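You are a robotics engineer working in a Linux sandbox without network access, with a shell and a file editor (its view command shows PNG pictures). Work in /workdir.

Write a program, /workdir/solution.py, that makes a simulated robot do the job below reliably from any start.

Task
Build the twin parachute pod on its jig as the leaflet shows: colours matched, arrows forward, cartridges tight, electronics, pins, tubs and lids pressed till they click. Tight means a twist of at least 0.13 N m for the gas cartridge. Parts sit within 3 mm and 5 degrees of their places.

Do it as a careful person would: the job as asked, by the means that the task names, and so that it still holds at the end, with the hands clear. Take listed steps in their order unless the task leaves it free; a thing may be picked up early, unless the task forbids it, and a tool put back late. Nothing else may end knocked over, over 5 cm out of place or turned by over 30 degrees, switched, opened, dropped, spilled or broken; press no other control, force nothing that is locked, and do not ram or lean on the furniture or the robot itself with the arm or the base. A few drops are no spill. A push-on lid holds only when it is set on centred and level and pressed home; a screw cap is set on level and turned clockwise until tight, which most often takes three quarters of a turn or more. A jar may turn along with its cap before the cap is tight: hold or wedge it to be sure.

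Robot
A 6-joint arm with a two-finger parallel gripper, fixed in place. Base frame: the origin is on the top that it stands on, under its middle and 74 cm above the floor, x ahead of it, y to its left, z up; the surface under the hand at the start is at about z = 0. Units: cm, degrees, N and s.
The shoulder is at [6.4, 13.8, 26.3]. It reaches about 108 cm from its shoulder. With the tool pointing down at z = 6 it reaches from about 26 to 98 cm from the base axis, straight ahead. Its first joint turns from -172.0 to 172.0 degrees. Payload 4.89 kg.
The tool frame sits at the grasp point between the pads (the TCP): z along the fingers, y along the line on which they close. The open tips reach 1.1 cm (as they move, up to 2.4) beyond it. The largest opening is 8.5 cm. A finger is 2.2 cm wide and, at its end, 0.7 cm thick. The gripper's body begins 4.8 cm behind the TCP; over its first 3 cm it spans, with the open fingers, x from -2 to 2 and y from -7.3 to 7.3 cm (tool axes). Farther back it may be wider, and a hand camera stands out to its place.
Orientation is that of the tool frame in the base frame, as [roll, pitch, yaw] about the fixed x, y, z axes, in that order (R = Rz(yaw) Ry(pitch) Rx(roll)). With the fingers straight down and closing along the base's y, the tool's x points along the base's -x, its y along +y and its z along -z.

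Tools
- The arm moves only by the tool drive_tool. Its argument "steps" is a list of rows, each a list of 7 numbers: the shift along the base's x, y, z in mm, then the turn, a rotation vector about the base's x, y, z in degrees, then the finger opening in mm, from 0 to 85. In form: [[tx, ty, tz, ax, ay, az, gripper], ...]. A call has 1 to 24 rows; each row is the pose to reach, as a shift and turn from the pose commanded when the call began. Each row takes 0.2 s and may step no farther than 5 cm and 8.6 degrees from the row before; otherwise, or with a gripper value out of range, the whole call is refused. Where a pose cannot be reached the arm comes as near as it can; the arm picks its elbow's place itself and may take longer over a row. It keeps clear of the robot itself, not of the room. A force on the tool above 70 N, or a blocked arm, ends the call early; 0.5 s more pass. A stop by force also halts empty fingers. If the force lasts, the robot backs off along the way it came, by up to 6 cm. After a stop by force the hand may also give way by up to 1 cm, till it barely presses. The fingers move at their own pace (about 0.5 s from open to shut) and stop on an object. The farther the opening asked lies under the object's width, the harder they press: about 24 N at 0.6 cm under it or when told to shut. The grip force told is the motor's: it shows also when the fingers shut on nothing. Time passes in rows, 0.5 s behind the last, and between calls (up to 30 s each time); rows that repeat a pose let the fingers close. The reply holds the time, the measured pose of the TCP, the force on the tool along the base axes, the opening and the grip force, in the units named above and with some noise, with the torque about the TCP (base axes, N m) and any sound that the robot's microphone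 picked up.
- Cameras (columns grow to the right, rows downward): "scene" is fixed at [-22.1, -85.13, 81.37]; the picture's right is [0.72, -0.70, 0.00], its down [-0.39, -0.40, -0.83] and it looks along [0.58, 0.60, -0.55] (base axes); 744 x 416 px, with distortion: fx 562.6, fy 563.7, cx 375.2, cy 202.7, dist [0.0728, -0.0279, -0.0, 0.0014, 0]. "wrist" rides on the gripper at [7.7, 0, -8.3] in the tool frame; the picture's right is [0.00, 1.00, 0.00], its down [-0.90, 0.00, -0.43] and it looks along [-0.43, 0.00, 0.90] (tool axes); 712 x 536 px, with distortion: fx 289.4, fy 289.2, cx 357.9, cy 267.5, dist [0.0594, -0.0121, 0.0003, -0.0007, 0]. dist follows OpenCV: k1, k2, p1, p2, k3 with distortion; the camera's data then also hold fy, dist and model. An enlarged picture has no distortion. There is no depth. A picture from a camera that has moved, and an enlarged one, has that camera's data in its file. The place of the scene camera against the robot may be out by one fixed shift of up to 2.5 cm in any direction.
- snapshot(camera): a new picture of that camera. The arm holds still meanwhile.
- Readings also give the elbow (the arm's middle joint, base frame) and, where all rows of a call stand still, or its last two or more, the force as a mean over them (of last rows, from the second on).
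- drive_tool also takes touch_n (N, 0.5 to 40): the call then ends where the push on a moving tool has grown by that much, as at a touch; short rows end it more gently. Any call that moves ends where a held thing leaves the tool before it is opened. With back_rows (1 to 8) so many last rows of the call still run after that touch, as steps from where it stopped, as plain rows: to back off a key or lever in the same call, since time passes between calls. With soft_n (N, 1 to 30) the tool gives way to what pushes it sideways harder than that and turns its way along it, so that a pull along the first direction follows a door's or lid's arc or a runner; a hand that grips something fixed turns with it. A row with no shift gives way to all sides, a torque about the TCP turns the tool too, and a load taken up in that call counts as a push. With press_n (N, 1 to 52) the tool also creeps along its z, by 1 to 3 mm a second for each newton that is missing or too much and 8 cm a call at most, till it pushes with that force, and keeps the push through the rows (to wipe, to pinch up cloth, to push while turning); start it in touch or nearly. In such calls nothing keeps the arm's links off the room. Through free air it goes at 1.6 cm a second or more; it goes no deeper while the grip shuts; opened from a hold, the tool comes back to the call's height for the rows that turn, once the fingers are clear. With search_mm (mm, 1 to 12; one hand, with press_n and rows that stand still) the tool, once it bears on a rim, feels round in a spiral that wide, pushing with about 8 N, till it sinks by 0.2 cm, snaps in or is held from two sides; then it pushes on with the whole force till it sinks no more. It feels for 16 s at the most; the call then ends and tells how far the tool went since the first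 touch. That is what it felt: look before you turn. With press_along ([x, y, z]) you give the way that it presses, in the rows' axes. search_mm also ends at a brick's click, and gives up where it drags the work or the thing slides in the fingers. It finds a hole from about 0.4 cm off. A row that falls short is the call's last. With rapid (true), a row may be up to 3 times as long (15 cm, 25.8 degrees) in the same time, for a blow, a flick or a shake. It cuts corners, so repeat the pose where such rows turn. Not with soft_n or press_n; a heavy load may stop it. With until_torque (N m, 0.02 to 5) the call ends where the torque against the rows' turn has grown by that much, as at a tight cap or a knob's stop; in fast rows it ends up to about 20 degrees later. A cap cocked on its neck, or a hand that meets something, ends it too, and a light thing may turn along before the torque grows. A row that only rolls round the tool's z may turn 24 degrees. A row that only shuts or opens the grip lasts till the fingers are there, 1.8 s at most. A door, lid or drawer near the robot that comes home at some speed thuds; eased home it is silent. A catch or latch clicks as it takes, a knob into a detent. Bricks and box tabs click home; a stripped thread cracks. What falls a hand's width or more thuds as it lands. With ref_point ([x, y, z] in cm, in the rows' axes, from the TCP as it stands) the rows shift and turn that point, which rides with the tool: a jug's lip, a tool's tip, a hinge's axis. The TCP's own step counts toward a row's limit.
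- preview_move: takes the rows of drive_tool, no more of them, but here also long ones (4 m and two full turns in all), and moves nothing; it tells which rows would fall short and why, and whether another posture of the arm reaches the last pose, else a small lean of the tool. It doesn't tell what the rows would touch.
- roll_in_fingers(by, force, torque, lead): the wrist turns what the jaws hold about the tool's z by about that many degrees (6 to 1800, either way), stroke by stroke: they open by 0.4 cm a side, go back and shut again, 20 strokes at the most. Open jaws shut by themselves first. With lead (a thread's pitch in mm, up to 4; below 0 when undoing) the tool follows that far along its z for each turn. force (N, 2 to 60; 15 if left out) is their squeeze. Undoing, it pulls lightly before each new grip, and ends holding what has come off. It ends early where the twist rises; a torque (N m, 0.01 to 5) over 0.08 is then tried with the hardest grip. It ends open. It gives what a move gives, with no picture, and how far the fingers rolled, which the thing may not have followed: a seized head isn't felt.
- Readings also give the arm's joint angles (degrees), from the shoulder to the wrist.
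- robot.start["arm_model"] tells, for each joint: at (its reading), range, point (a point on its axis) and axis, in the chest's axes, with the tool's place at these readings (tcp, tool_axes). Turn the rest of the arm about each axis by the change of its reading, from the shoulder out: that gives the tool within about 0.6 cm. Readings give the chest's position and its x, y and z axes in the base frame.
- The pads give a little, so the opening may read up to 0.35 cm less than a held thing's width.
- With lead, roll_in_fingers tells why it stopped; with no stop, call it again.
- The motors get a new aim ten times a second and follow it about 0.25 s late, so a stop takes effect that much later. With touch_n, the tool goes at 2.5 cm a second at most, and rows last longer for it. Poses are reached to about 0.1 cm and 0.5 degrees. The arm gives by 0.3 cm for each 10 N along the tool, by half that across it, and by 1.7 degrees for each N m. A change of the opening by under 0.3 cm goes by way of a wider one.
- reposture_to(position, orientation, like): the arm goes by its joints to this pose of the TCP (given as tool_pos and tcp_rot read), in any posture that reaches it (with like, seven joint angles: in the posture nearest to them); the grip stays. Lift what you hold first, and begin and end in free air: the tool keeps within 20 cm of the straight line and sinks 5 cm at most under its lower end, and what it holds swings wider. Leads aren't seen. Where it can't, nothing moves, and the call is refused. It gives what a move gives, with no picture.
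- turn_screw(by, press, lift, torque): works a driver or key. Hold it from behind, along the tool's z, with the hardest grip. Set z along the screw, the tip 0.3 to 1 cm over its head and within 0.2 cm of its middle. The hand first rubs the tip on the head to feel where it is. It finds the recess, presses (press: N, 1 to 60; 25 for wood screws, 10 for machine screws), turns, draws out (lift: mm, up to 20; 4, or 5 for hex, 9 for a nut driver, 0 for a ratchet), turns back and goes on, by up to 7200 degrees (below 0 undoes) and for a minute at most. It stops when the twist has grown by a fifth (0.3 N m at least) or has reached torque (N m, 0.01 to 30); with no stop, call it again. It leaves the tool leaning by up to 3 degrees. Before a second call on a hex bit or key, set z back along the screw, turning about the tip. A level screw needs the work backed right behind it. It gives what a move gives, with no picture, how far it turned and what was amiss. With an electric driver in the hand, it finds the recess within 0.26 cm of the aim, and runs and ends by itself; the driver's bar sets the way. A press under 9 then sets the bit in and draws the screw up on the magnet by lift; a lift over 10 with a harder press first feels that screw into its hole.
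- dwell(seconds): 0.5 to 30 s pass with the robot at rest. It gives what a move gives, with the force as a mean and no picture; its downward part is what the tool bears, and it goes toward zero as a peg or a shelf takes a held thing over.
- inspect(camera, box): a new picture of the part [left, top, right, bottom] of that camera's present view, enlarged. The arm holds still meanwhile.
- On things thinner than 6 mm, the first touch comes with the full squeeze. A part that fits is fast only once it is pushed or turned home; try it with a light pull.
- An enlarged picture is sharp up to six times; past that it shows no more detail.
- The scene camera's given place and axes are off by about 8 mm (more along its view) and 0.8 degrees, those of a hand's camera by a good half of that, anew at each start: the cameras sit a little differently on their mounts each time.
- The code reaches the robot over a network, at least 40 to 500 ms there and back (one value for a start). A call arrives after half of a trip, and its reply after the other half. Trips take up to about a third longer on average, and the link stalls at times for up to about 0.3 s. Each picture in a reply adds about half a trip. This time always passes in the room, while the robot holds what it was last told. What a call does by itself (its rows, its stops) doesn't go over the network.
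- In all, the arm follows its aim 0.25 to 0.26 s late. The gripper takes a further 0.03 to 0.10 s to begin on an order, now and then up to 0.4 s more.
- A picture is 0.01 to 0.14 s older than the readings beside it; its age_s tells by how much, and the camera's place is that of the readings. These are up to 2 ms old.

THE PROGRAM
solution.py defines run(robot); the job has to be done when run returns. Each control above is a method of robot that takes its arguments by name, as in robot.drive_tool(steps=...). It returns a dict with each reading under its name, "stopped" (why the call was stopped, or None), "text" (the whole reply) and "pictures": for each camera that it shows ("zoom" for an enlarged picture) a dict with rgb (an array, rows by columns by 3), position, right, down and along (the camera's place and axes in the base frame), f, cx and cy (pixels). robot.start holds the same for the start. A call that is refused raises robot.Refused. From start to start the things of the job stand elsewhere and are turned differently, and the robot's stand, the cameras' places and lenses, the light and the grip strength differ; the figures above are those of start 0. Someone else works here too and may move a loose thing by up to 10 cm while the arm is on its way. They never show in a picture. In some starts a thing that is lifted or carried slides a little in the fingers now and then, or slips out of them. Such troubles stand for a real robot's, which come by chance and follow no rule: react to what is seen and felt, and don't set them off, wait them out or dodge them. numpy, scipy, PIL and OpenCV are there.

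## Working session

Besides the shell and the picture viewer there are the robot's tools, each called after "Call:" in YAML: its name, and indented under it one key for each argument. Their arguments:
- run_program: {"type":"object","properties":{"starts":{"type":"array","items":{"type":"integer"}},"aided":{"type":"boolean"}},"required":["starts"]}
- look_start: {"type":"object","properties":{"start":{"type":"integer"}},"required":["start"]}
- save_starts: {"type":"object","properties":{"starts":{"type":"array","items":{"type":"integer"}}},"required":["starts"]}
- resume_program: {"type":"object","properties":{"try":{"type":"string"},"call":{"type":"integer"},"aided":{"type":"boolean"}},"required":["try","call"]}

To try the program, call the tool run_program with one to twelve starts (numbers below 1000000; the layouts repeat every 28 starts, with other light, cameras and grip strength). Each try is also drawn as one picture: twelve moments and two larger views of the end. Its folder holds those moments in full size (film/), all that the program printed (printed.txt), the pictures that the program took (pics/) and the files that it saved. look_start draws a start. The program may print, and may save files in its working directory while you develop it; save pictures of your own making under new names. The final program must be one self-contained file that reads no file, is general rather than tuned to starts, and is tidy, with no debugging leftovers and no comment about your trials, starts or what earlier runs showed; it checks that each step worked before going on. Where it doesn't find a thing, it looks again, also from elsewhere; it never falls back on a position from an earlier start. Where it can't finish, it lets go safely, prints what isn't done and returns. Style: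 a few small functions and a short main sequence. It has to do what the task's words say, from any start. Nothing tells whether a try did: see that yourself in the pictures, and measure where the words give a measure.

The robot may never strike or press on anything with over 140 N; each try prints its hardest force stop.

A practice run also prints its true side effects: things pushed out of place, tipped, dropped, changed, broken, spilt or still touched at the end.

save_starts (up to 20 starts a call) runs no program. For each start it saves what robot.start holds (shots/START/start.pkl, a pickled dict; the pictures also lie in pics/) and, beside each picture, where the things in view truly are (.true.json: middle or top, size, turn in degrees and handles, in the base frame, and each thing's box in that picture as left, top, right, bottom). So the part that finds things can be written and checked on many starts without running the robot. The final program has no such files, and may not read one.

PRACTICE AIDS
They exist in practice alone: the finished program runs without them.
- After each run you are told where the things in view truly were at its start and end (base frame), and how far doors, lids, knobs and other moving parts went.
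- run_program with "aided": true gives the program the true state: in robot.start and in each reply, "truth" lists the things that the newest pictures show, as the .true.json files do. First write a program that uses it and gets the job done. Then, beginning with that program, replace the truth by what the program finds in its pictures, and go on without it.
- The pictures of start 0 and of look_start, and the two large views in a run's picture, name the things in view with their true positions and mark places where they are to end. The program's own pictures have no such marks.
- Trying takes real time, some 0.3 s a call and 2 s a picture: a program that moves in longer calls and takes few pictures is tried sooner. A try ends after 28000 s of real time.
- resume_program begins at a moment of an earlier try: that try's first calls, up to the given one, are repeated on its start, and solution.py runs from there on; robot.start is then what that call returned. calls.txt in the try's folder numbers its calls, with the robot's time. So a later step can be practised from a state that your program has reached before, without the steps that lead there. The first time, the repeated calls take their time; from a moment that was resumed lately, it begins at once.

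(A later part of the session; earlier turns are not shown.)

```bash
        width = CLIPS_WIDTH if kind is PLATE else np.ptp(kind.points @ across[:3, 1])
        height = kind.tips + (pad_depth(spin(y=tilt)) if upright else .9)
        tool = thing.place @ across @ shift(z=height) @ spin(y=tilt) @ DOWN @ shift(z=.9 - fingertip(width))
        lowest = apply(thing.place, UP * height)[2] - pad_depth(tool)
        lift = 0 if upright else max(0, thing.points[:, 2].min() + .2 - lowest)
        yield Grasp(inv(thing.place) @ shift(z=lift) @ tool, width, tilt)


def pad_depth(tool):
    """How far the fingers' lowest corner lies under the middle of the pads' grip."""
    return .9 * abs(tool[2, 2]) + 1.1 * abs(tool[2, 0])


def stand_off(thing, grasp, gap):
    """The grasp's pose, drawn back till the fingertips are so far from the thing."""
    depth = fingertip(grasp.width) - apply(inv(grasp.frame), thing.kind.points)[:, 2].min()
    return thing.place @ grasp.frame @ shift(z=-min(depth, 5) - gap)


def seat_goals(kind, grasp, seat):
    if abs(grasp.tilt) <= kind.slant:
        for turn in np.arange(kind.sides if kind.repeat < 360 else 1) * 360 / kind.sides:
            yield 0, seat @ spin(z=turn)


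def table_goals(thing, grasp, spot):
    """Poses on the table from which a new grip gets farther: upright, or on its side if it is upside down."""
    side = spin(z=90 - heading(grasp.frame[:3, 1]))
    for roll, turn in product((0, 90, -90) if lean(thing.place) > 135 else (0,), range(0, 360, 30)):
        yield 8 + abs(roll) / 10, resting(thing.kind, spin(z=turn) @ spin(y=roll) @ side, spot)


def choose_grasp(bench, thing, seat, whim):
    """The easiest grip that takes the thing to its seat, else to a free spot. whim adds chance to the choice."""
    others, spot = bench.things(thing), bench.free_spot(thing)
    picks = []
    for grasp in grasps(thing):
        tool = thing.place @ grasp.frame
        way = [tool, shift(z=2) @ tool, stand_off(thing, grasp, 1), stand_off(thing, grasp, 6)]
        picks.append((strain(way, grasp.opening, others) + grasp.width / 4 + whim * RANDOM.random(), grasp))
    best, least = None, 60
    for cost, grasp in sorted(picks, key=lambda pick: pick[0]):
        goals = list(table_goals(thing, grasp, spot)) + ([] if seat is None else list(seat_goals(thing.kind, grasp, seat)))
        for extra, goal in goals[::-1]:
            if cost + extra < least:
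                tool = goal @ grasp.frame
                way = [shift(z=rise) @ tool for rise in (thing.kind.slack if extra == 0 else .2, thing.kind.entry + 4)]
                total = cost + extra + strain(way, grasp.opening, others)
                if total < least:
                    best, least = Grasp(grasp.frame, grasp.width, grasp.tilt, goal, extra == 0), total
    if not best:
        raise Setback(f'there is no room to grip the {thing.kind.name}')
    return best


E
cat > src/i_task.py <<'E'
# ---------------------------------------------------------------- handling a part

def align(thing, former):
    """Of the poses in which the thing looks the same, takes the one nearest to its former pose."""
    twist, step = heading((inv(thing.place) @ former)[:3, 1]) - 90, thing.kind.repeat
    thing.place = thing.place @ spin(z=round(twist / step) * step if step else twist)


def approach(arm, bench, thing, seat, whim):
    """Brings the open hand over a part and measures it from near by. Gives the grip, or None if the part is gone."""
    for _ in range(4):
        grasp = choose_grasp(bench, thing, seat, whim)
        arm.opening = 8.5
        travel(arm, bench, stand_off(thing, grasp, 9 if thing.kind is PLATE else 6))
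        views, former = [arm.look(thing, 3)], thing.place
        found = recognise(thing.kind, views, np.r_[thing.middle[:2], max(0, thing.points[:, 2].min())], 3)
        if found.score < .3:
            return None
        thing.place = found.place
        align(thing, former)
        step, turn = between(former, thing.place)
        if norm(step) > 1.5 or norm(turn) > 32 or strain([thing.place @ grasp.frame], grasp.opening, bench.things(thing)) > 60:
            continue
        arm.opening = grasp.opening
        arm.settle(stand_off(thing, grasp, 1.5))
        views.append(arm.look(thing, 1))
        if refine(Thing(thing.kind, thing.place), views[1:], .4) > .35:
            refine(thing, views, .3, 3 if thing.kind is PLATE or lean(thing.place) > 35 else .1)
            align(thing, former)
            return grasp
    raise Setback(f'the {thing.kind.name} could not be measured')


def pick(arm, bench, thing, grasp):
    arm.settle(stand_off(thing, grasp, .5))
    tool = thing.place @ grasp.frame
    if arm.feel(tool, pace=.4) and norm(between(arm.tool, tool)[0]) > .4:
        raise Setback(f'the fingers met something on their way to the {thing.kind.name}')
    miss = apply(inv(arm.tool), tool[:3, 3])
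    arm.grip(0)
    if abs(arm.width - grasp.width + .05) > .3:
        raise Setback(f'the fingers did not close on the {thing.kind.name}')
    arm.load = Thing(thing.kind, shift(miss[0], 0, miss[2]) @ inv(grasp.frame))
    bench.loose.remove(thing)


def check_load(arm):
    """Measures how the part sits in the fingers and tells how far it has slid."""
    load = arm.load
    view = arm.look(Thing(load.kind, arm.tool @ load.place), 1)
    view.camera = arm.mount
    support, place, _ = fit(load.kind, load.place, [view], [.5, .05, .5, .5, 8, 8], .6)
    if support < .4:
        raise Setback(f'the {load.kind.name} is not in the fingers as it was gripped')
    if np.radians(lean(inv(load.place) @ place)) * load.kind.size < .15:
        place = fit(load.kind, load.place, [view], [.5, .05, .5, .01, .01, 8], .6)[1]
    former, load.place = load.place, place
    align(load, former)
    return norm(between(former, place)[0])


def carry(arm, bench, goal, height):
    """Brings the held part so high over its goal, and gives the tool's pose that has it there."""
    if apart(arm.tool @ arm.load.place, goal) > .5:
        arm.move(unpolar(*polar(shift(z=2) @ arm.tool)))
        check_load(arm)
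        travel(arm, bench, shift(z=height + 2) @ goal @ inv(arm.load.place))
    check_load(arm)
    home = goal @ inv(arm.load.place)
    arm.settle(shift(z=height) @ home)
    return home


def insert(arm, home):
    """Lowers the held part into its seat, feeling for it where it catches."""
    kind = arm.load.kind
    arm.clicked = False
    arm.feel(shift(z=-.4) @ home, 3)
    for _ in range(3):
        if arm.clicked or arm.tool[2, 3] - home[2, 3] < kind.slack:
            break
        arm.press(16 if kind.clicks else 8, search_mm=4)
    for force in (18, 35) if kind.clicks else ():
        if not arm.clicked:
            arm.press(force)
    if arm.tool[2, 3] - home[2, 3] > kind.slack + .2 * arm.clicked:
        raise Setback(f'the {kind.name} did not go in')
    if kind.clicks and not arm.clicked:
        raise Setback(f'the {kind.name} did not click')


def screw(arm):
    """Turns the cartridge down its stud till it is tight."""
    arm.load = None
    for _ in range(5):
        stopped = arm.note(arm.robot.roll_in_fingers(by=720, torque=.2, lead=1.25))
        arm.opening = arm.width
        if 'torque asked' in stopped:
            return
    raise Setback('the gas cartridge did not come tight')


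def tamp(arm, bench, thing):
    """Pushes a parachute down its tub with the shut fingers and feels that it lies on the piston."""
    top = pose(apply(thing.place, UP * thing.kind.height) + UP * fingertip(0), UP * heading(-arm.tool[:3, 0])) @ DOWN
    arm.opening = 0
    travel(arm, bench, shift(z=5) @ top)
    if not arm.feel(shift(z=-.5) @ top, 5) or abs(arm.tool[2, 3] - top[2, 3]) > .35:
        raise Setback(f'the {thing.kind.name} does not lie on its piston')
    arm.move(shift(z=5) @ top)


def let_go(arm):
    arm.load = None
    arm.grip(max(arm.opening, arm.width + .9) if arm.opening == 0 else arm.opening)
    arm.move(arm.tool @ shift(z=-6))


def verify(arm, bench, thing):
    """Checks that a part sits in its seat."""
    seat = thing.place
    if thing.kind in PARACHUTES.values():
        return tamp(arm, bench, thing)
    arm.grip(8.5)
    if thing.kind is PLATE:
        support, place = study(arm, bench, thing), thing.place
    else:
        support, place, _ = fit(thing.kind, seat, [arm.look(thing, 1)], [.05, .05, .5, .1, .1, 20], .5)
    step, turn = between(seat, place)
    if support < .35 or norm(step) > .35 or norm(turn[:3 if thing.kind.repeat == 360 else 2]) > 4:
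        raise Setback(f'the {thing.kind.name} is not in its seat')


def set_down(arm, bench, goal):
    home = carry(arm, bench, goal, .8)
    arm.feel(shift(z=-.5) @ home, 2, .1)
    bench.loose.insert(0, Thing(arm.load.kind, arm.tool @ arm.load.place))
    let_go(arm)


def handle(arm, bench, thing, seat, whim):
    """Takes a part to its seat or, without one or a grip that suits it, to a free spot. Tells whether it is seated."""
    grasp = approach(arm, bench, thing, seat, whim)
    if not grasp:
        look_around(arm, bench, thing)
        return False
    pick(arm, bench, thing, grasp)
    if not grasp.final:
        set_down(arm, bench, grasp.goal)
        return False
    insert(arm, carry(arm, bench, grasp.goal, thing.kind.entry + .4))
    seated = Thing(thing.kind, grasp.goal)
    bench.loose.insert(0, seated)
    if thing.kind is CARTRIDGE:
        screw(arm)
    let_go(arm)
    verify(arm, bench, seated)
    bench.loose.remove(seated)
    bench.built.append(seated)
    return True


def recover(arm, bench):
    """Frees the hand after a setback."""
    load = arm.load
    if load and arm.width > .5:
        arm.move(shift(z=load.kind.entry + 1) @ arm.tool)
        held = Thing(load.kind, arm.tool @ load.place)
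        attitude = pose(-held.place[:3, 3]) @ held.place
        set_down(arm, bench, resting(load.kind, attitude, bench.free_spot(held)))
    elif load:
        bench.loose.insert(0, Thing(load.kind, pose(arm.tool[:3, 3] * [1, 1, 0])))
        let_go(arm)
        look_around(arm, bench, bench.loose[0])
    else:
        let_go(arm)


# ---------------------------------------------------------------- the job

def install(arm, bench, kind, at):
    """Carries out one step of the leaflet, trying anew after a setback."""
    setbacks = 0
    for _ in range(12):
        try:
            thing = find(arm, bench, kind)
            seat = (bench.built[0].place if bench.built else bench.jig.place @ shift(z=2.3)) @ pose(at)
            in_the_way = [other for other in bench.loose if kind is PLATE and other is not thing
                          and (abs(apply(inv(seat), other.points)[:, :2]) < [11.8, 7.3]).all(1).any()]
            if in_the_way:
                handle(arm, bench, in_the_way[0], None, setbacks)
            elif handle(arm, bench, thing, seat, setbacks):
                return
        except Setback as setback:
            print(f'Trying again: {setback}.')
            setbacks += 1
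            recover(arm, bench)
    raise Setback(f'the {kind.name} could not be fitted')


def run(robot):
    arm, bench = Arm(robot), Bench()
    try:
        find_jig(arm, bench)
        study(arm, bench, bench.jig)
        for kind, at in STEPS:
            install(arm, bench, kind, at)
        print('The pod is built.')
    except (Setback, robot.Refused) as reason:
        print(f'Stopped: {reason}. Not fitted: {", ".join(kind.name for kind in bench.wanted())}.')
    arm.drive(arm.line(shift(z=10) @ arm.tool, 3))
E
sed -i 's/^UP = np.array(\[0., 0., 1.\])/UP = np.array([0., 0., 1.])\nRANDOM = np.random.default_rng(0)/' src/a_geometry.py
cat > dev/debug.py <<'E'


# ================= development wrapper (not part of the final program)
import pickle, time, traceback, builtins
np.set_printoptions(precision=2, suppress=True, linewidth=220)
LOG = open('log.txt', 'w', buffering=1); DBG = dict(n=0, t=0, truth={}, views=[], fits=[], depth=0)
def log(*a): builtins.print('%4d %5.0f' % (DBG['n'], DBG['t']), ' ' * DBG['depth'], *a, file=LOG)
def print(*a): builtins.print(*a); log('!!!!', *a)
def show(T): return '%s y%.1f t%s' % (T[:3, 3], heading(T[:3, 0]), swing(UP, T[:3, 2])[:2].round(1))
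NAMES = {'carrier plate': 'plate', 'white piston': 'piston', 'green trigger unit': 'trigger unit', 'yellow backup battery': 'battery', 'red safety pin': 'safety pin', 'orange packed parachute': 'orange parachute', 'blue packed parachute': 'blue parachute'}
def err(t):
    T = DBG['truth'].get(t.kind.name, []); c = apply(t.place, UP * .75) if t.kind is PLATE else t.middle
    if not T: return ''
    o = min(T, key=lambda o: norm(c - o['centre']))
    return ' ERR %s yaw %s tilt %s' % ((c - o['centre']).round(2), o['yaw'], o['tilt'])
def fmt(x):
    if isinstance(x, Thing): return '<%s %.2f %s%s>' % (x.kind.name, x.score, show(x.place), err(x))
    if isinstance(x, Kind): return x.name
    if isinstance(x, Grasp): return '<grasp w%.1f tilt %d final %s>' % (x.width, x.tilt, x.final)
    if isinstance(x, np.ndarray): return show(x) if x.shape == (4, 4) else str(x)
    if isinstance(x, float): return '%.2f' % x
    if isinstance(x, View): return 'v%d' % x.id
    if isinstance(x, (list, tuple)): return '[' + ' '.join(map(fmt, x)) + ']'
    return '' if isinstance(x, (Arm, Bench)) else str(x)
class Spy:
    def __init__(s, r): s.r = r; s.start = r.start; s.Refused = r.Refused
    def __getattr__(s, name):
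        def call(**k):
            DBG['n'] += 1
            r = getattr(s.r, name)(**k); DBG['t'] = r.get('t', DBG['t'])
            seen = {}
            for o in (r.get('truth') or []) if r.get('pictures') else []:
                if 'centre' in o: seen.setdefault(NAMES.get(o['name'], o['name']), []).append(o)
            for n, T in seen.items():
                old = DBG['truth'].get(n, []); cnt = 2 if n in ('piston', 'safety pin', 'gas cartridge') else 1
                for o in T:
                    if len(old) >= cnt and min(norm(np.subtract(o['centre'], p['centre'])) for p in old) > .35 and not (DBG['arm'].load and DBG['arm'].load.kind.name == n): log('   MOVED', n, [p['centre'] for p in old], '->', o['centre'], o['tilt'])
                keep = sorted(old, key=lambda p: -min(norm(np.subtract(o['centre'], p['centre'])) for o in T))
                DBG['truth'][n] = (T + [p for p in keep if min(norm(np.subtract(o['centre'], p['centre'])) for o in T) > .35])[:cnt]
            o = {a: b for a, b in k.items() if a not in ('steps', 'press_along')}
            if name not in ('inspect', 'snapshot') and (o or r['stopped'] or r.get('heard') or 'short' in r['text']):
                log('  >', name[:5], o, r.get('tool_pos'), 'F', r.get('wrist_force'), 'w', r.get('gripper_width'), ' ; '.join(l[:110] for l in r['text'].split('\n') if not l.startswith(('chest', 'elbow', 'joint', 't:', 'tool_pos', 'tcp_rot', 'wrist_f', 'torque', 'gripper_w', 'grasp_f', 'mean f', 'truth'))).replace("the force on the tool changed by as much as was asked; the commanded pose now lies on the", 'touch'))
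            return r
        return call
def traced(name, enter=False):
    f = globals()[name]
    def g(*a, **k):
        if enter: log(name, *[fmt(x) for x in a if not isinstance(x, (Arm, Bench))])
        DBG['depth'] += 1; DBG.setdefault('stack', []).append(name); t = time.process_time()
        try: r = f(*a, **k)
        finally: DBG['depth'] -= 1; DBG['stack'].pop()
        if name == 'fit':
            DBG['fits'].append((list(DBG['stack']), a[0].name, a[1], [v.id for v in a[2]], r))
            if DBG['stack'][-1] in ('check_load', 'verify', 'study', 'find_jig', 'survey'): log('fit', a[0].name, fmt(a[2]), '%.2f' % r[0], 'moved', *between(a[1], r[1]), *(between(np.eye(4), r[2]) if k else ()))
        elif name == 'detect':
            for x in r: log('   cand', fmt(x))
        elif name == 'check_load': log('load', fmt(Thing(a[0].load.kind, a[0].tool @ a[0].load.place)), 'w', a[0].width)
        elif name in ('survey', 'look_around'): log('loose', len(a[1].loose), 'of', len(a[1].wanted()), 'cpu %.0f' % (time.process_time() - t), fmt(a[1].leaflet))
        elif not enter and 'detect' not in DBG['stack'] and 'recognise' not in DBG['stack']: log(name, *[fmt(x) for x in a if isinstance(x, (list, Thing))], '->', fmt(r), 'cpu %.1f' % (time.process_time() - t))
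        return r
    globals()[name] = g
for n in ('install', 'pick', 'insert', 'set_down', 'recover', 'look_around', 'verify', 'survey'): traced(n, True)
for n in ('fit', 'detect', 'recognise', 'refine', 'choose_grasp', 'check_load', 'study', 'find_jig'): traced(n)
_view = View.__init__
def view_init(s, picture, tool, opening, mount, tint):
    _view(s, picture, tool, opening, mount, tint); s.id = len(DBG['views'])
    DBG['views'].append((dict(picture, rgb=cv2.imencode('.png', picture['rgb'])[1]), tool, opening, mount, tint, dict(DBG['truth'])))
View.__init__ = view_init
_arm = Arm.__init__
def arm_init(s, r): DBG['arm'] = s; _arm(s, r)
Arm.__init__ = arm_init
_run = run
def run(robot):
    try: _run(Spy(robot))
    except Exception: print(traceback.format_exc())
    log('END cpu', time.process_time())
    pickle.dump({k: DBG[k] for k in ('views', 'fits')}, open('debug.pkl', 'wb'))
E
cat > mk.sh <<'E'
#!/bin/sh
cd /workdir; cat src/[a-z]_*.py > solution.py
[ "$1" = clean ] || cat dev/debug.py >> solution.py
python3 -m py_compile solution.py && rm -rf __pycache__; wc -l solution.py
E
chmod +x mk.sh; for f in src/[a-h]_*.py; do python3 - $f <<'E'
import sys
s=open(sys.argv[1]).read().rstrip('\n')+'\n\n\n';open(sys.argv[1],'w').write(s)
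E
done; sed -i "s/,'mug':MUG//" dev/lib.py; ./mk.sh
```

```text
1153 solution.py
```

Call:
run_program:
  starts: [10,2]
  aided: true

```text
start 10: the program ran to its end; ended at 290 s after 119 calls; force stops 0; side effects: pod trigger is still touched; picture: runs/016_start10/film.png
truly, at the start (base frame, cm): carrier plate middle [26.0, 26.0, 2.9], turned 0.0 degrees; white piston middle [102.0, 29.3, 1.4], turned 10.0 degrees; orange packed parachute middle [55.5, 47.0, 2.7], turned -28.0 degrees; white piston middle [86.6, 15.9, 1.4], turned 138.0 degrees; blue packed parachute middle [85.5, 43.3, 1.9], turned 9.0 degrees; green trigger unit middle [49.8, 19.0, 1.0], turned 74.0 degrees; yellow backup battery middle [49.0, 9.3, 0.9], turned 56.0 degrees; gas cartridge middle [68.6, 44.0, 1.2], turned 119.0 degrees; gas cartridge middle [59.6, 14.0, 1.2], turned -67.0 degrees; orange tub middle [94.2, 36.4, 5.0], turned -173.0 degrees; blue tub middle [82.6, 51.6, 4.2], turned 26.0 degrees; orange lid middle [73.9, 13.3, 0.8], turned -51.0 degrees; blue lid middle [85.2, 2.4, 0.8], turned 27.0 degrees; red safety pin middle [40.3, 42.0, 1.8], turned 177.0 degrees; red safety pin middle [49.3, 46.7, 1.8], turned 39.0 degrees
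truly, at the end (base frame, cm): carrier plate middle [55.0, 31.5, 3.1], turned 0.0 degrees; white piston middle [102.0, 29.3, 1.4], turned 10.0 degrees; orange packed parachute middle [55.5, 47.0, 2.7], turned -28.0 degrees; white piston middle [86.6, 15.9, 1.4], turned 138.0 degrees; blue packed parachute middle [85.5, 43.3, 1.9], turned 9.0 degrees; green trigger unit middle [55.0, 34.5, 13.6], turned 1.0 degrees; yellow backup battery middle [55.0, 27.5, 3.2], turned 0.0 degrees; gas cartridge middle [68.6, 44.0, 1.2], turned 119.0 degrees; gas cartridge middle [59.6, 14.0, 1.2], turned -67.0 degrees; orange tub middle [94.2, 36.4, 5.0], turned -173.0 degrees; blue tub middle [82.6, 51.6, 4.2], turned 26.0 degrees; orange lid middle [73.9, 13.3, 0.8], turned -51.0 degrees; blue lid middle [85.2, 2.4, 0.8], turned 27.0 degrees; red safety pin middle [49.3, 46.7, 1.8], turned 39.0 degrees; leaflet middle [45.8, 63.1, 13.3], turned 3.0 degrees
Trying again: a move ended early: the pose is out of reach.
Trying again: the trigger unit did not click.
Stopped: a move ended early: the pose is out of reach. Not fitted: trigger unit, safety pin, safety pin, gas cartridge, gas cartridge, piston, piston, orange tub, blue tub, orange parachute, blue parachute, orange lid, blue lid.

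start 2: the program ran to its end; ended at 997 s after 373 calls; force stops 0; side effects: none; picture: runs/016_start2/film.png
truly, at the start (base frame, cm): carrier plate middle [36.8, 0.0, 2.9], turned -45.0 degrees; white piston middle [77.1, -49.1, 1.4], turned -162.0 degrees; orange packed parachute middle [90.0, -28.4, 2.7], turned 34.0 degrees; white piston middle [91.5, -53.2, 1.4], turned 63.0 degrees; blue packed parachute middle [93.3, -42.7, 1.9], turned -15.0 degrees; green trigger unit middle [38.2, 17.3, 1.0], turned 158.0 degrees; yellow backup battery middle [36.4, -29.1, 0.9], turned -180.0 degrees; gas cartridge middle [72.0, -8.5, 1.2], turned -5.0 degrees; gas cartridge middle [67.0, -45.8, 1.2], turned -104.0 degrees; orange tub middle [92.1, -12.2, 5.0], turned 139.0 degrees; blue tub middle [88.3, -19.5, 4.2], turned -40.0 degrees; orange lid middle [80.4, -24.0, 0.8], turned -60.0 degrees; blue lid middle [75.3, -37.5, 0.8], turned 157.0 degrees; red safety pin middle [50.3, -11.5, 2.4], turned 32.0 degrees; red safety pin middle [69.0, -4.7, 1.8], turned 163.0 degrees
truly, at the end (base frame, cm): carrier plate middle [61.2, -16.6, 3.1], turned -45.0 degrees; green trigger unit middle [63.2, -14.6, 3.3], turned -45.0 degrees; yellow backup battery middle [58.4, -19.4, 3.2], turned -45.0 degrees; orange tub middle [58.4, -10.2, 7.3], turned 45.0 degrees; blue tub middle [67.6, -19.4, 6.5], turned -45.0 degrees; orange lid middle [58.4, -10.2, 12.5], turned -45.0 degrees; blue lid middle [67.6, -19.4, 10.9], turned -40.0 degrees; red safety pin middle [63.2, -24.5, 4.3], turned -177.0 degrees; red safety pin middle [53.3, -14.6, 4.3], turned 133.0 degrees; leaflet middle [74.4, 12.5, 13.3], turned -38.0 degrees
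The pod is built.
```

```bash
cd /workdir && grep -v cand runs/016_start10/log.txt | cut -c1-260
```

```text
   3     5   fit jig [v0] 0.73 moved [-0.52  0.44 -0.  ] [-0.   -0.    0.35]
   3     5  find_jig -> None cpu 0.3
  14    35   fit jig [v1 v2 v3 v4 v5] 0.73 moved [ 0.32  0.38 -0.1 ] [-0.   -0.07 -0.13] [ 0.11 -0.06 -0.01] [-0.34  0.02  0.09]
  14    35   fit jig [v1 v2 v3 v4 v5] 0.75 moved [ 0.    0.   -0.02] [-0.13  0.   -0.07] [ 0.01 -0.02  0.02] [-0.03 -0.04  0.05]
  14    35  study <jig 0.00 [55.02 31.5  -0.11] y0.2 t[-0.1 -0.1]> -> 0.75 cpu 0.7
  14    35  install plate [0 0 0]
  14    35   survey
  26    63    fit leaflet [v6 v7 v8 v9 v10 v11] 0.44 moved [-0.89  0.04  0.  ] [0.   0.   0.61]
  26    63   loose 15 of 15 cpu 23 <leaflet 0.00 [45.58 62.75 -0.18] y4.8 t[-0.1 -0.1] ERR [-0.23 -0.32 -0.23] yaw 3.0 tilt 0>
  26    63   choose_grasp <plate 0.33 [26.03 25.87  1.81] y-0.1 t[-1.   1.6] ERR [ 0.05 -0.11 -0.34] yaw 0.0 tilt 0> -> <grasp w4.7 tilt 0 final True> cpu 0.1
  28    92   recognise [v12] -> <plate 0.79 [25.99 25.97  2.1 ] y0.3 t[-0.1 -0.1] ERR [-0.01 -0.03 -0.05] yaw 0.0 tilt 0> cpu 0.1
  30    95   refine <plate 0.00 [25.98 25.97  2.11] y0.3 t[-0.1 -0.1] ERR [-0.02 -0.03 -0.04] yaw 0.0 tilt 0> [v13] -> 0.91 cpu 0.0
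  30    95   refine <plate 0.33 [25.99 25.97  2.11] y0.3 t[-0.1 -0.1] ERR [-0.01 -0.03 -0.04] yaw 0.0 tilt 0> [v12 v13] -> 0.90 cpu 0.1
  30    95   pick <plate 0.33 [25.99 25.97  2.11] y0.3 t[-0.1 -0.1] ERR [-0.01 -0.03 -0.04] yaw 0.0 tilt 0> <grasp w4.7 tilt 0 final True>
  34   102      > drive {'touch_n': 4} [25.81, 28.33, 4.44] F [0.0, 0.2, 1.5] w 5.9 stopped in row 7: touch ro
  37   106    fit plate [v14] 0.96 moved [0.03 0.02 0.1 ] [-0.42  0.3  -0.25]
  37   106    fit plate [v14] 0.88 moved [0.03 0.05 0.08] [-0.   0.  -0.2]
  37   106   load <plate 0.00 [25.74 25.93  3.92] y0.5 t[ 0.3 -0.3] ERR [-0.07 -0.07 -0.03] yaw 0.0 tilt 0> w 4.69
  39   111    fit plate [v15] 0.96 moved [ 0.   -0.03  0.02] [-0.4   0.27 -0.05]
  39   111    fit plate [v15] 0.87 moved [0. 0. 0.] [-0.  0. -0.]
  39   111   load <plate 0.00 [55.1  31.6   5.57] y0.1 t[-0.2 -0.2] ERR [-0.1   0.    0.02] yaw 0.0 tilt 1> w 4.69
  41   115   insert [55.07 33.9   4.6 ] y-90.1 t[159.5  83.1]
  42   117      > drive {'touch_n': 3} [55.03, 33.89, 4.78] F [-0.8, -0.8, -2.0] w 4.69 stopped in row 6: touch ro
  44   121   verify <plate 0.00 [55.02 31.5   2.19] y0.2 t[-0.1 -0.1] ERR [-0.18 -0.1  -3.36] yaw 0.0 tilt 1>
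  48   132        MOVED plate [[55.2, 31.6, 6.3]] -> [55.0, 31.5, 3.1] 0
  56   154     fit plate [v16 v17 v18 v19 v20] 0.80 moved [0.01 0.03 0.01] [ 0.12 -0.01 -0.5 ] [ 0.06 -0.03  0.11] [-0.04 -0.25  0.52]
  56   154     fit plate [v16 v17 v18 v19 v20] 0.80 moved [ 0. -0.  0.] [-0.03 -0.   -0.29] [ 0.03  0.01 -0.  ] [ 0.01 -0.12  0.27]
  56   154    study <plate 0.00 [55.03 31.53  2.2 ] y-0.6 t[-0.  -0.1] ERR [ 0.02  0.04 -0.15] yaw 0.0 tilt 0> -> 0.80 cpu 0.8
  56   154  install battery [0 -4 0]
  56   154   choose_grasp <battery 0.43 [49.06  9.27  1.67] y56.2 t[-105.2 -143.7] ERR [ 0.04 -0.02 -0.09] yaw 56.0 tilt 0> -> <grasp w1.8 tilt -130 final False> cpu 0.8
  59   164   recognise [v21] -> <battery 0.78 [48.98  9.24 -0.13] y55.5 t[ 0. -0.] ERR [-0.02 -0.06 -0.17] yaw 56.0 tilt 0> cpu 0.1
  59   164   choose_grasp <battery 0.43 [48.98  9.24 -0.13] y55.5 t[ 0. -0.] ERR [-0.02 -0.06 -0.17] yaw 56.0 tilt 0> -> <grasp w1.8 tilt 0 final True> cpu 0.1
  61   168   recognise [v22] -> <battery 0.78 [49.04  9.36 -0.2 ] y55.1 t[-0.  0.] ERR [ 0.04  0.06 -0.24] yaw 56.0 tilt 0> cpu 0.1
  64   172   refine <battery 0.00 [49.08  9.37 -0.17] y55.0 t[-0.  0.] ERR [ 0.08  0.07 -0.21] yaw 56.0 tilt 0> [v23] -> 0.98 cpu 0.0
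  64   172   refine <battery 0.43 [49.04  9.33 -0.08] y55.1 t[-0.  0.] ERR [ 0.04  0.03 -0.12] yaw 56.0 tilt 0> [v22 v23] -> 0.91 cpu 0.0
  64   172   pick <battery 0.43 [49.04  9.33 -0.08] y55.1 t[-0.  0.] ERR [ 0.04  0.03 -0.12] yaw 56.0 tilt 0> <grasp w1.8 tilt 0 final True>
  66   177      > drive {'touch_n': 4} [49.04, 9.35, 3.09] F [-0.1, -0.4, -0.4] w 3.01 
  69   180    fit battery [v24] 0.99 moved [-0.06  0.01  0.06] [-0.04 -0.1   0.32]
  69   180    fit battery [v24] 0.98 moved [-0.05  0.01  0.06] [-0.   -0.    0.33]
  69   180   load <battery 0.00 [49.02  9.33  1.93] y54.7 t[-0.1  0.3] ERR [ 0.02  0.03 -0.11] yaw 55.0 tilt 0> w 1.78
  71   184    fit battery [v25] 0.99 moved [ 0.01 -0.    0.01] [0.  0.3 0.1]
  71   184    fit battery [v25] 0.99 moved [-0.01 -0.    0.01] [-0.    0.    0.09]
  71   184   load <battery 0.00 [55.14 27.43  5.33] y-0.4 t[ 0.  -0.5] ERR [ 0.03  0.03 -0.21] yaw 0.0 tilt 1> w 1.78
  73   188   insert [54.93 27.53  5.44] y179.8 t[ 91.3 155. ]
  74   191      > drive {'touch_n': 3} [54.94, 27.49, 5.42] F [1.5, -0.9, -1.2] w 1.78 heard: snap ; stopped in row 6: touch ro
  76   194   verify <battery 0.00 [54.98 27.53  2.2 ] y-0.6 t[-0.  -0.1] ERR [-0.12  0.14 -3.34] yaw 0.0 tilt 1>
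  78   196       MOVED battery [[55.1, 27.4, 6.4]] -> [55.0, 27.5, 3.2] 0
  78   196    fit battery [v26] 0.96 moved [ 0.   -0.06  0.03] [0.01 0.01 0.14]
  78   196  install trigger unit [0 2.80 0]
  78   196   choose_grasp <trigger unit 0.73 [49.88 18.96 -0.02] y74.3 t[ 0. -0.] ERR [ 0.08 -0.04 -0.06] yaw 74.0 tilt 0> -> <grasp w3.0 tilt 0 final True> cpu 0.1
  80   202   recognise [v27] -> <trigger unit 0.79 [49.83 19.07 -0.22] y73.7 t[-0.  0.] ERR [ 0.03  0.07 -0.26] yaw 74.0 tilt 0> cpu 0.1
  84   208   refine <trigger unit 0.00 [49.81 19.06 -0.15] y73.6 t[-0.  0.] ERR [ 0.01  0.06 -0.19] yaw 74.0 tilt 0> [v28] -> 0.98 cpu 0.0
  84   208   refine <trigger unit 0.73 [49.81 19.05 -0.15] y73.6 t[-0.1  0. ] ERR [ 0.01  0.05 -0.19] yaw 74.0 tilt 0> [v27 v28] -> 0.89 cpu 0.0
  84   208   pick <trigger unit 0.73 [49.81 19.05 -0.15] y73.6 t[-0.1  0. ] ERR [ 0.01  0.05 -0.19] yaw 74.0 tilt 0> <grasp w3.0 tilt 0 final True>
  86   212      > drive {'touch_n': 4} [49.92, 19.05, 2.98] F [0.1, 0.2, -0.2] w 4.19 
  89   216    fit trigger unit [v29] 0.99 moved [ 0.09  0.01 -0.05] [0.14 0.84 0.34]
  89   216    fit trigger unit [v29] 0.99 moved [0.02 0.01 0.01] [0.   0.   0.72]
  89   216   load <trigger unit 0.00 [49.79 19.03  1.86] y73.1 t[-0.1  0. ] ERR [-0.01  0.13 -0.08] yaw 74.0 tilt 0> w 3.03
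  91   221    fit trigger unit [v30] 0.99 moved [ 0.12 -0.01 -0.1 ] [ 0.12  1.48 -0.23]
  91   221    fit trigger unit [v30] 0.99 moved [ 0.07 -0.   -0.1 ] [ 0.    0.   -0.25]
  91   221   load <trigger unit 0.00 [54.9  34.3   5.31] y-0.5 t[0.2 0. ] ERR [ 0.   -0.   -0.03] yaw 0.0 tilt 0> w 3.03
  93   225   insert [55.16 34.33  5.23] y179.8 t[ 90.  155.8]
  94   227      > drive {'touch_n': 3} [55.1, 34.35, 6.01] F [-0.1, 0.0, 1.2] w 3.03 stopped in row 4: touch ro
  95   231      > drive {'press_n': 16, 'search_mm': 4} [55.09, 34.27, 5.34] F [0.3, 0.6, 1.3] w 3.03 the tool went since the first touch: [-0.03, -0.12, -0.65] ; stopped in row 6: it sank and bears again, or is held from two sides; the commanded pose is now t
  96   233      > drive {'press_n': 18} [55.11, 34.3, 5.32] F [-5.7, -1.7, 17.3] w 3.03 
  97   235      > drive {'press_n': 35} [55.12, 34.3, 5.32] F [-11.1, -5.8, 35.0] w 3.03 heard: snap
  98   238     > drive {} [55.11, 34.3, 5.33] F [-0.2, 0.5, 0.1] w 4.0 heard: pop
  99   240   !!!! Trying again: a move ended early: the pose is out of reach.
  99   240   recover
 101   244   choose_grasp <trigger unit 0.00 [55.06 34.33  2.2 ] y-0.6 t[-0.  -0.1] ERR [ 0.15  0.04 -3.14] yaw 0.0 tilt 0> -> <grasp w3.0 tilt 0 final True> cpu 0.1
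 103   247      MOVED trigger unit [[54.9, 34.3, 6.3]] -> [55.0, 34.3, 3.3] 0
 103   247   recognise [v31] -> <trigger unit 0.90 [55.05 34.3   2.28] y-0.8 t[0. 0.] ERR [ 0.05 -0.   -0.06] yaw 0.0 tilt 0> cpu 0.1
 106   251   refine <trigger unit 0.00 [55.04 34.3   2.27] y-0.8 t[-0.  0.] ERR [ 0.04  0.   -0.07] yaw 0.0 tilt 0> [v32] -> 0.87 cpu 0.0
 106   251   refine <trigger unit 0.00 [55.05 34.3   2.26] y-0.8 t[-0.  0.] ERR [ 0.05 -0.   -0.08] yaw 0.0 tilt 0> [v31 v32] -> 0.91 cpu 0.0
 106   251   pick <trigger unit 0.00 [55.05 34.3   2.26] y-0.8 t[-0.  0.] ERR [ 0.05 -0.   -0.08] yaw 0.0 tilt 0> <grasp w3.0 tilt 0 final True>
 108   256      > drive {'touch_n': 4} [55.06, 34.32, 5.42] F [-0.1, 0.4, -0.5] w 4.25 
 109   257      > drive {} [55.05, 34.31, 5.45] F [-1.7, -0.6, 0.7] w 2.99 heard: snap
 110   257    fit trigger unit [v33] 0.96 moved [ 0.15  0.01 -0.08] [0.09 1.8  0.05]
 110   257    fit trigger unit [v33] 0.82 moved [-0.1   0.01  0.17] [0.   0.   0.34]
 110   257   load <trigger unit 0.00 [55.17 34.33  2.12] y-0.9 t[ 0.2 -0.3] ERR [ 0.16  0.02 -0.22] yaw 0.0 tilt 0> w 2.99
 113   263   insert [54.95 34.33  5.53] y179.7 t[ 91.  155.2]
 114   264      > drive {'touch_n': 3} [54.99, 34.28, 5.9] F [0.4, 0.0, -3.4] w 2.99 stopped in row 5: touch ro
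 115   282      > drive {'press_n': 16, 'search_mm': 4} [55.0, 34.33, 5.36] F [-1.1, -2.0, 7.3] w 2.99 the tool went since the first touch: [0.02, -0.01, -0.09]
 116   284      > drive {'press_n': 18} [54.99, 34.33, 5.36] F [-0.9, -5.0, 18.7] w 2.99 
 117   287      > drive {'press_n': 35} [54.99, 34.33, 5.35] F [-5.6, -6.2, 33.1] w 2.99 
 117   287   !!!! Trying again: the trigger unit did not click.
 117   287   recover
 118   288      > drive {} [54.95, 34.39, 5.69] F [2.1, 0.1, -1.3] w 2.99 heard: pop
 118   288  !!!! Stopped: a move ended early: the pose is out of reach. Not fitted: trigger unit, safety pin, safety pin, gas cartridge, gas cartridge, piston, piston, orange tub, blue tub, orange parachute, blue parachute, orange lid, blue lid.
 119   290  END cpu 28.961218052
```

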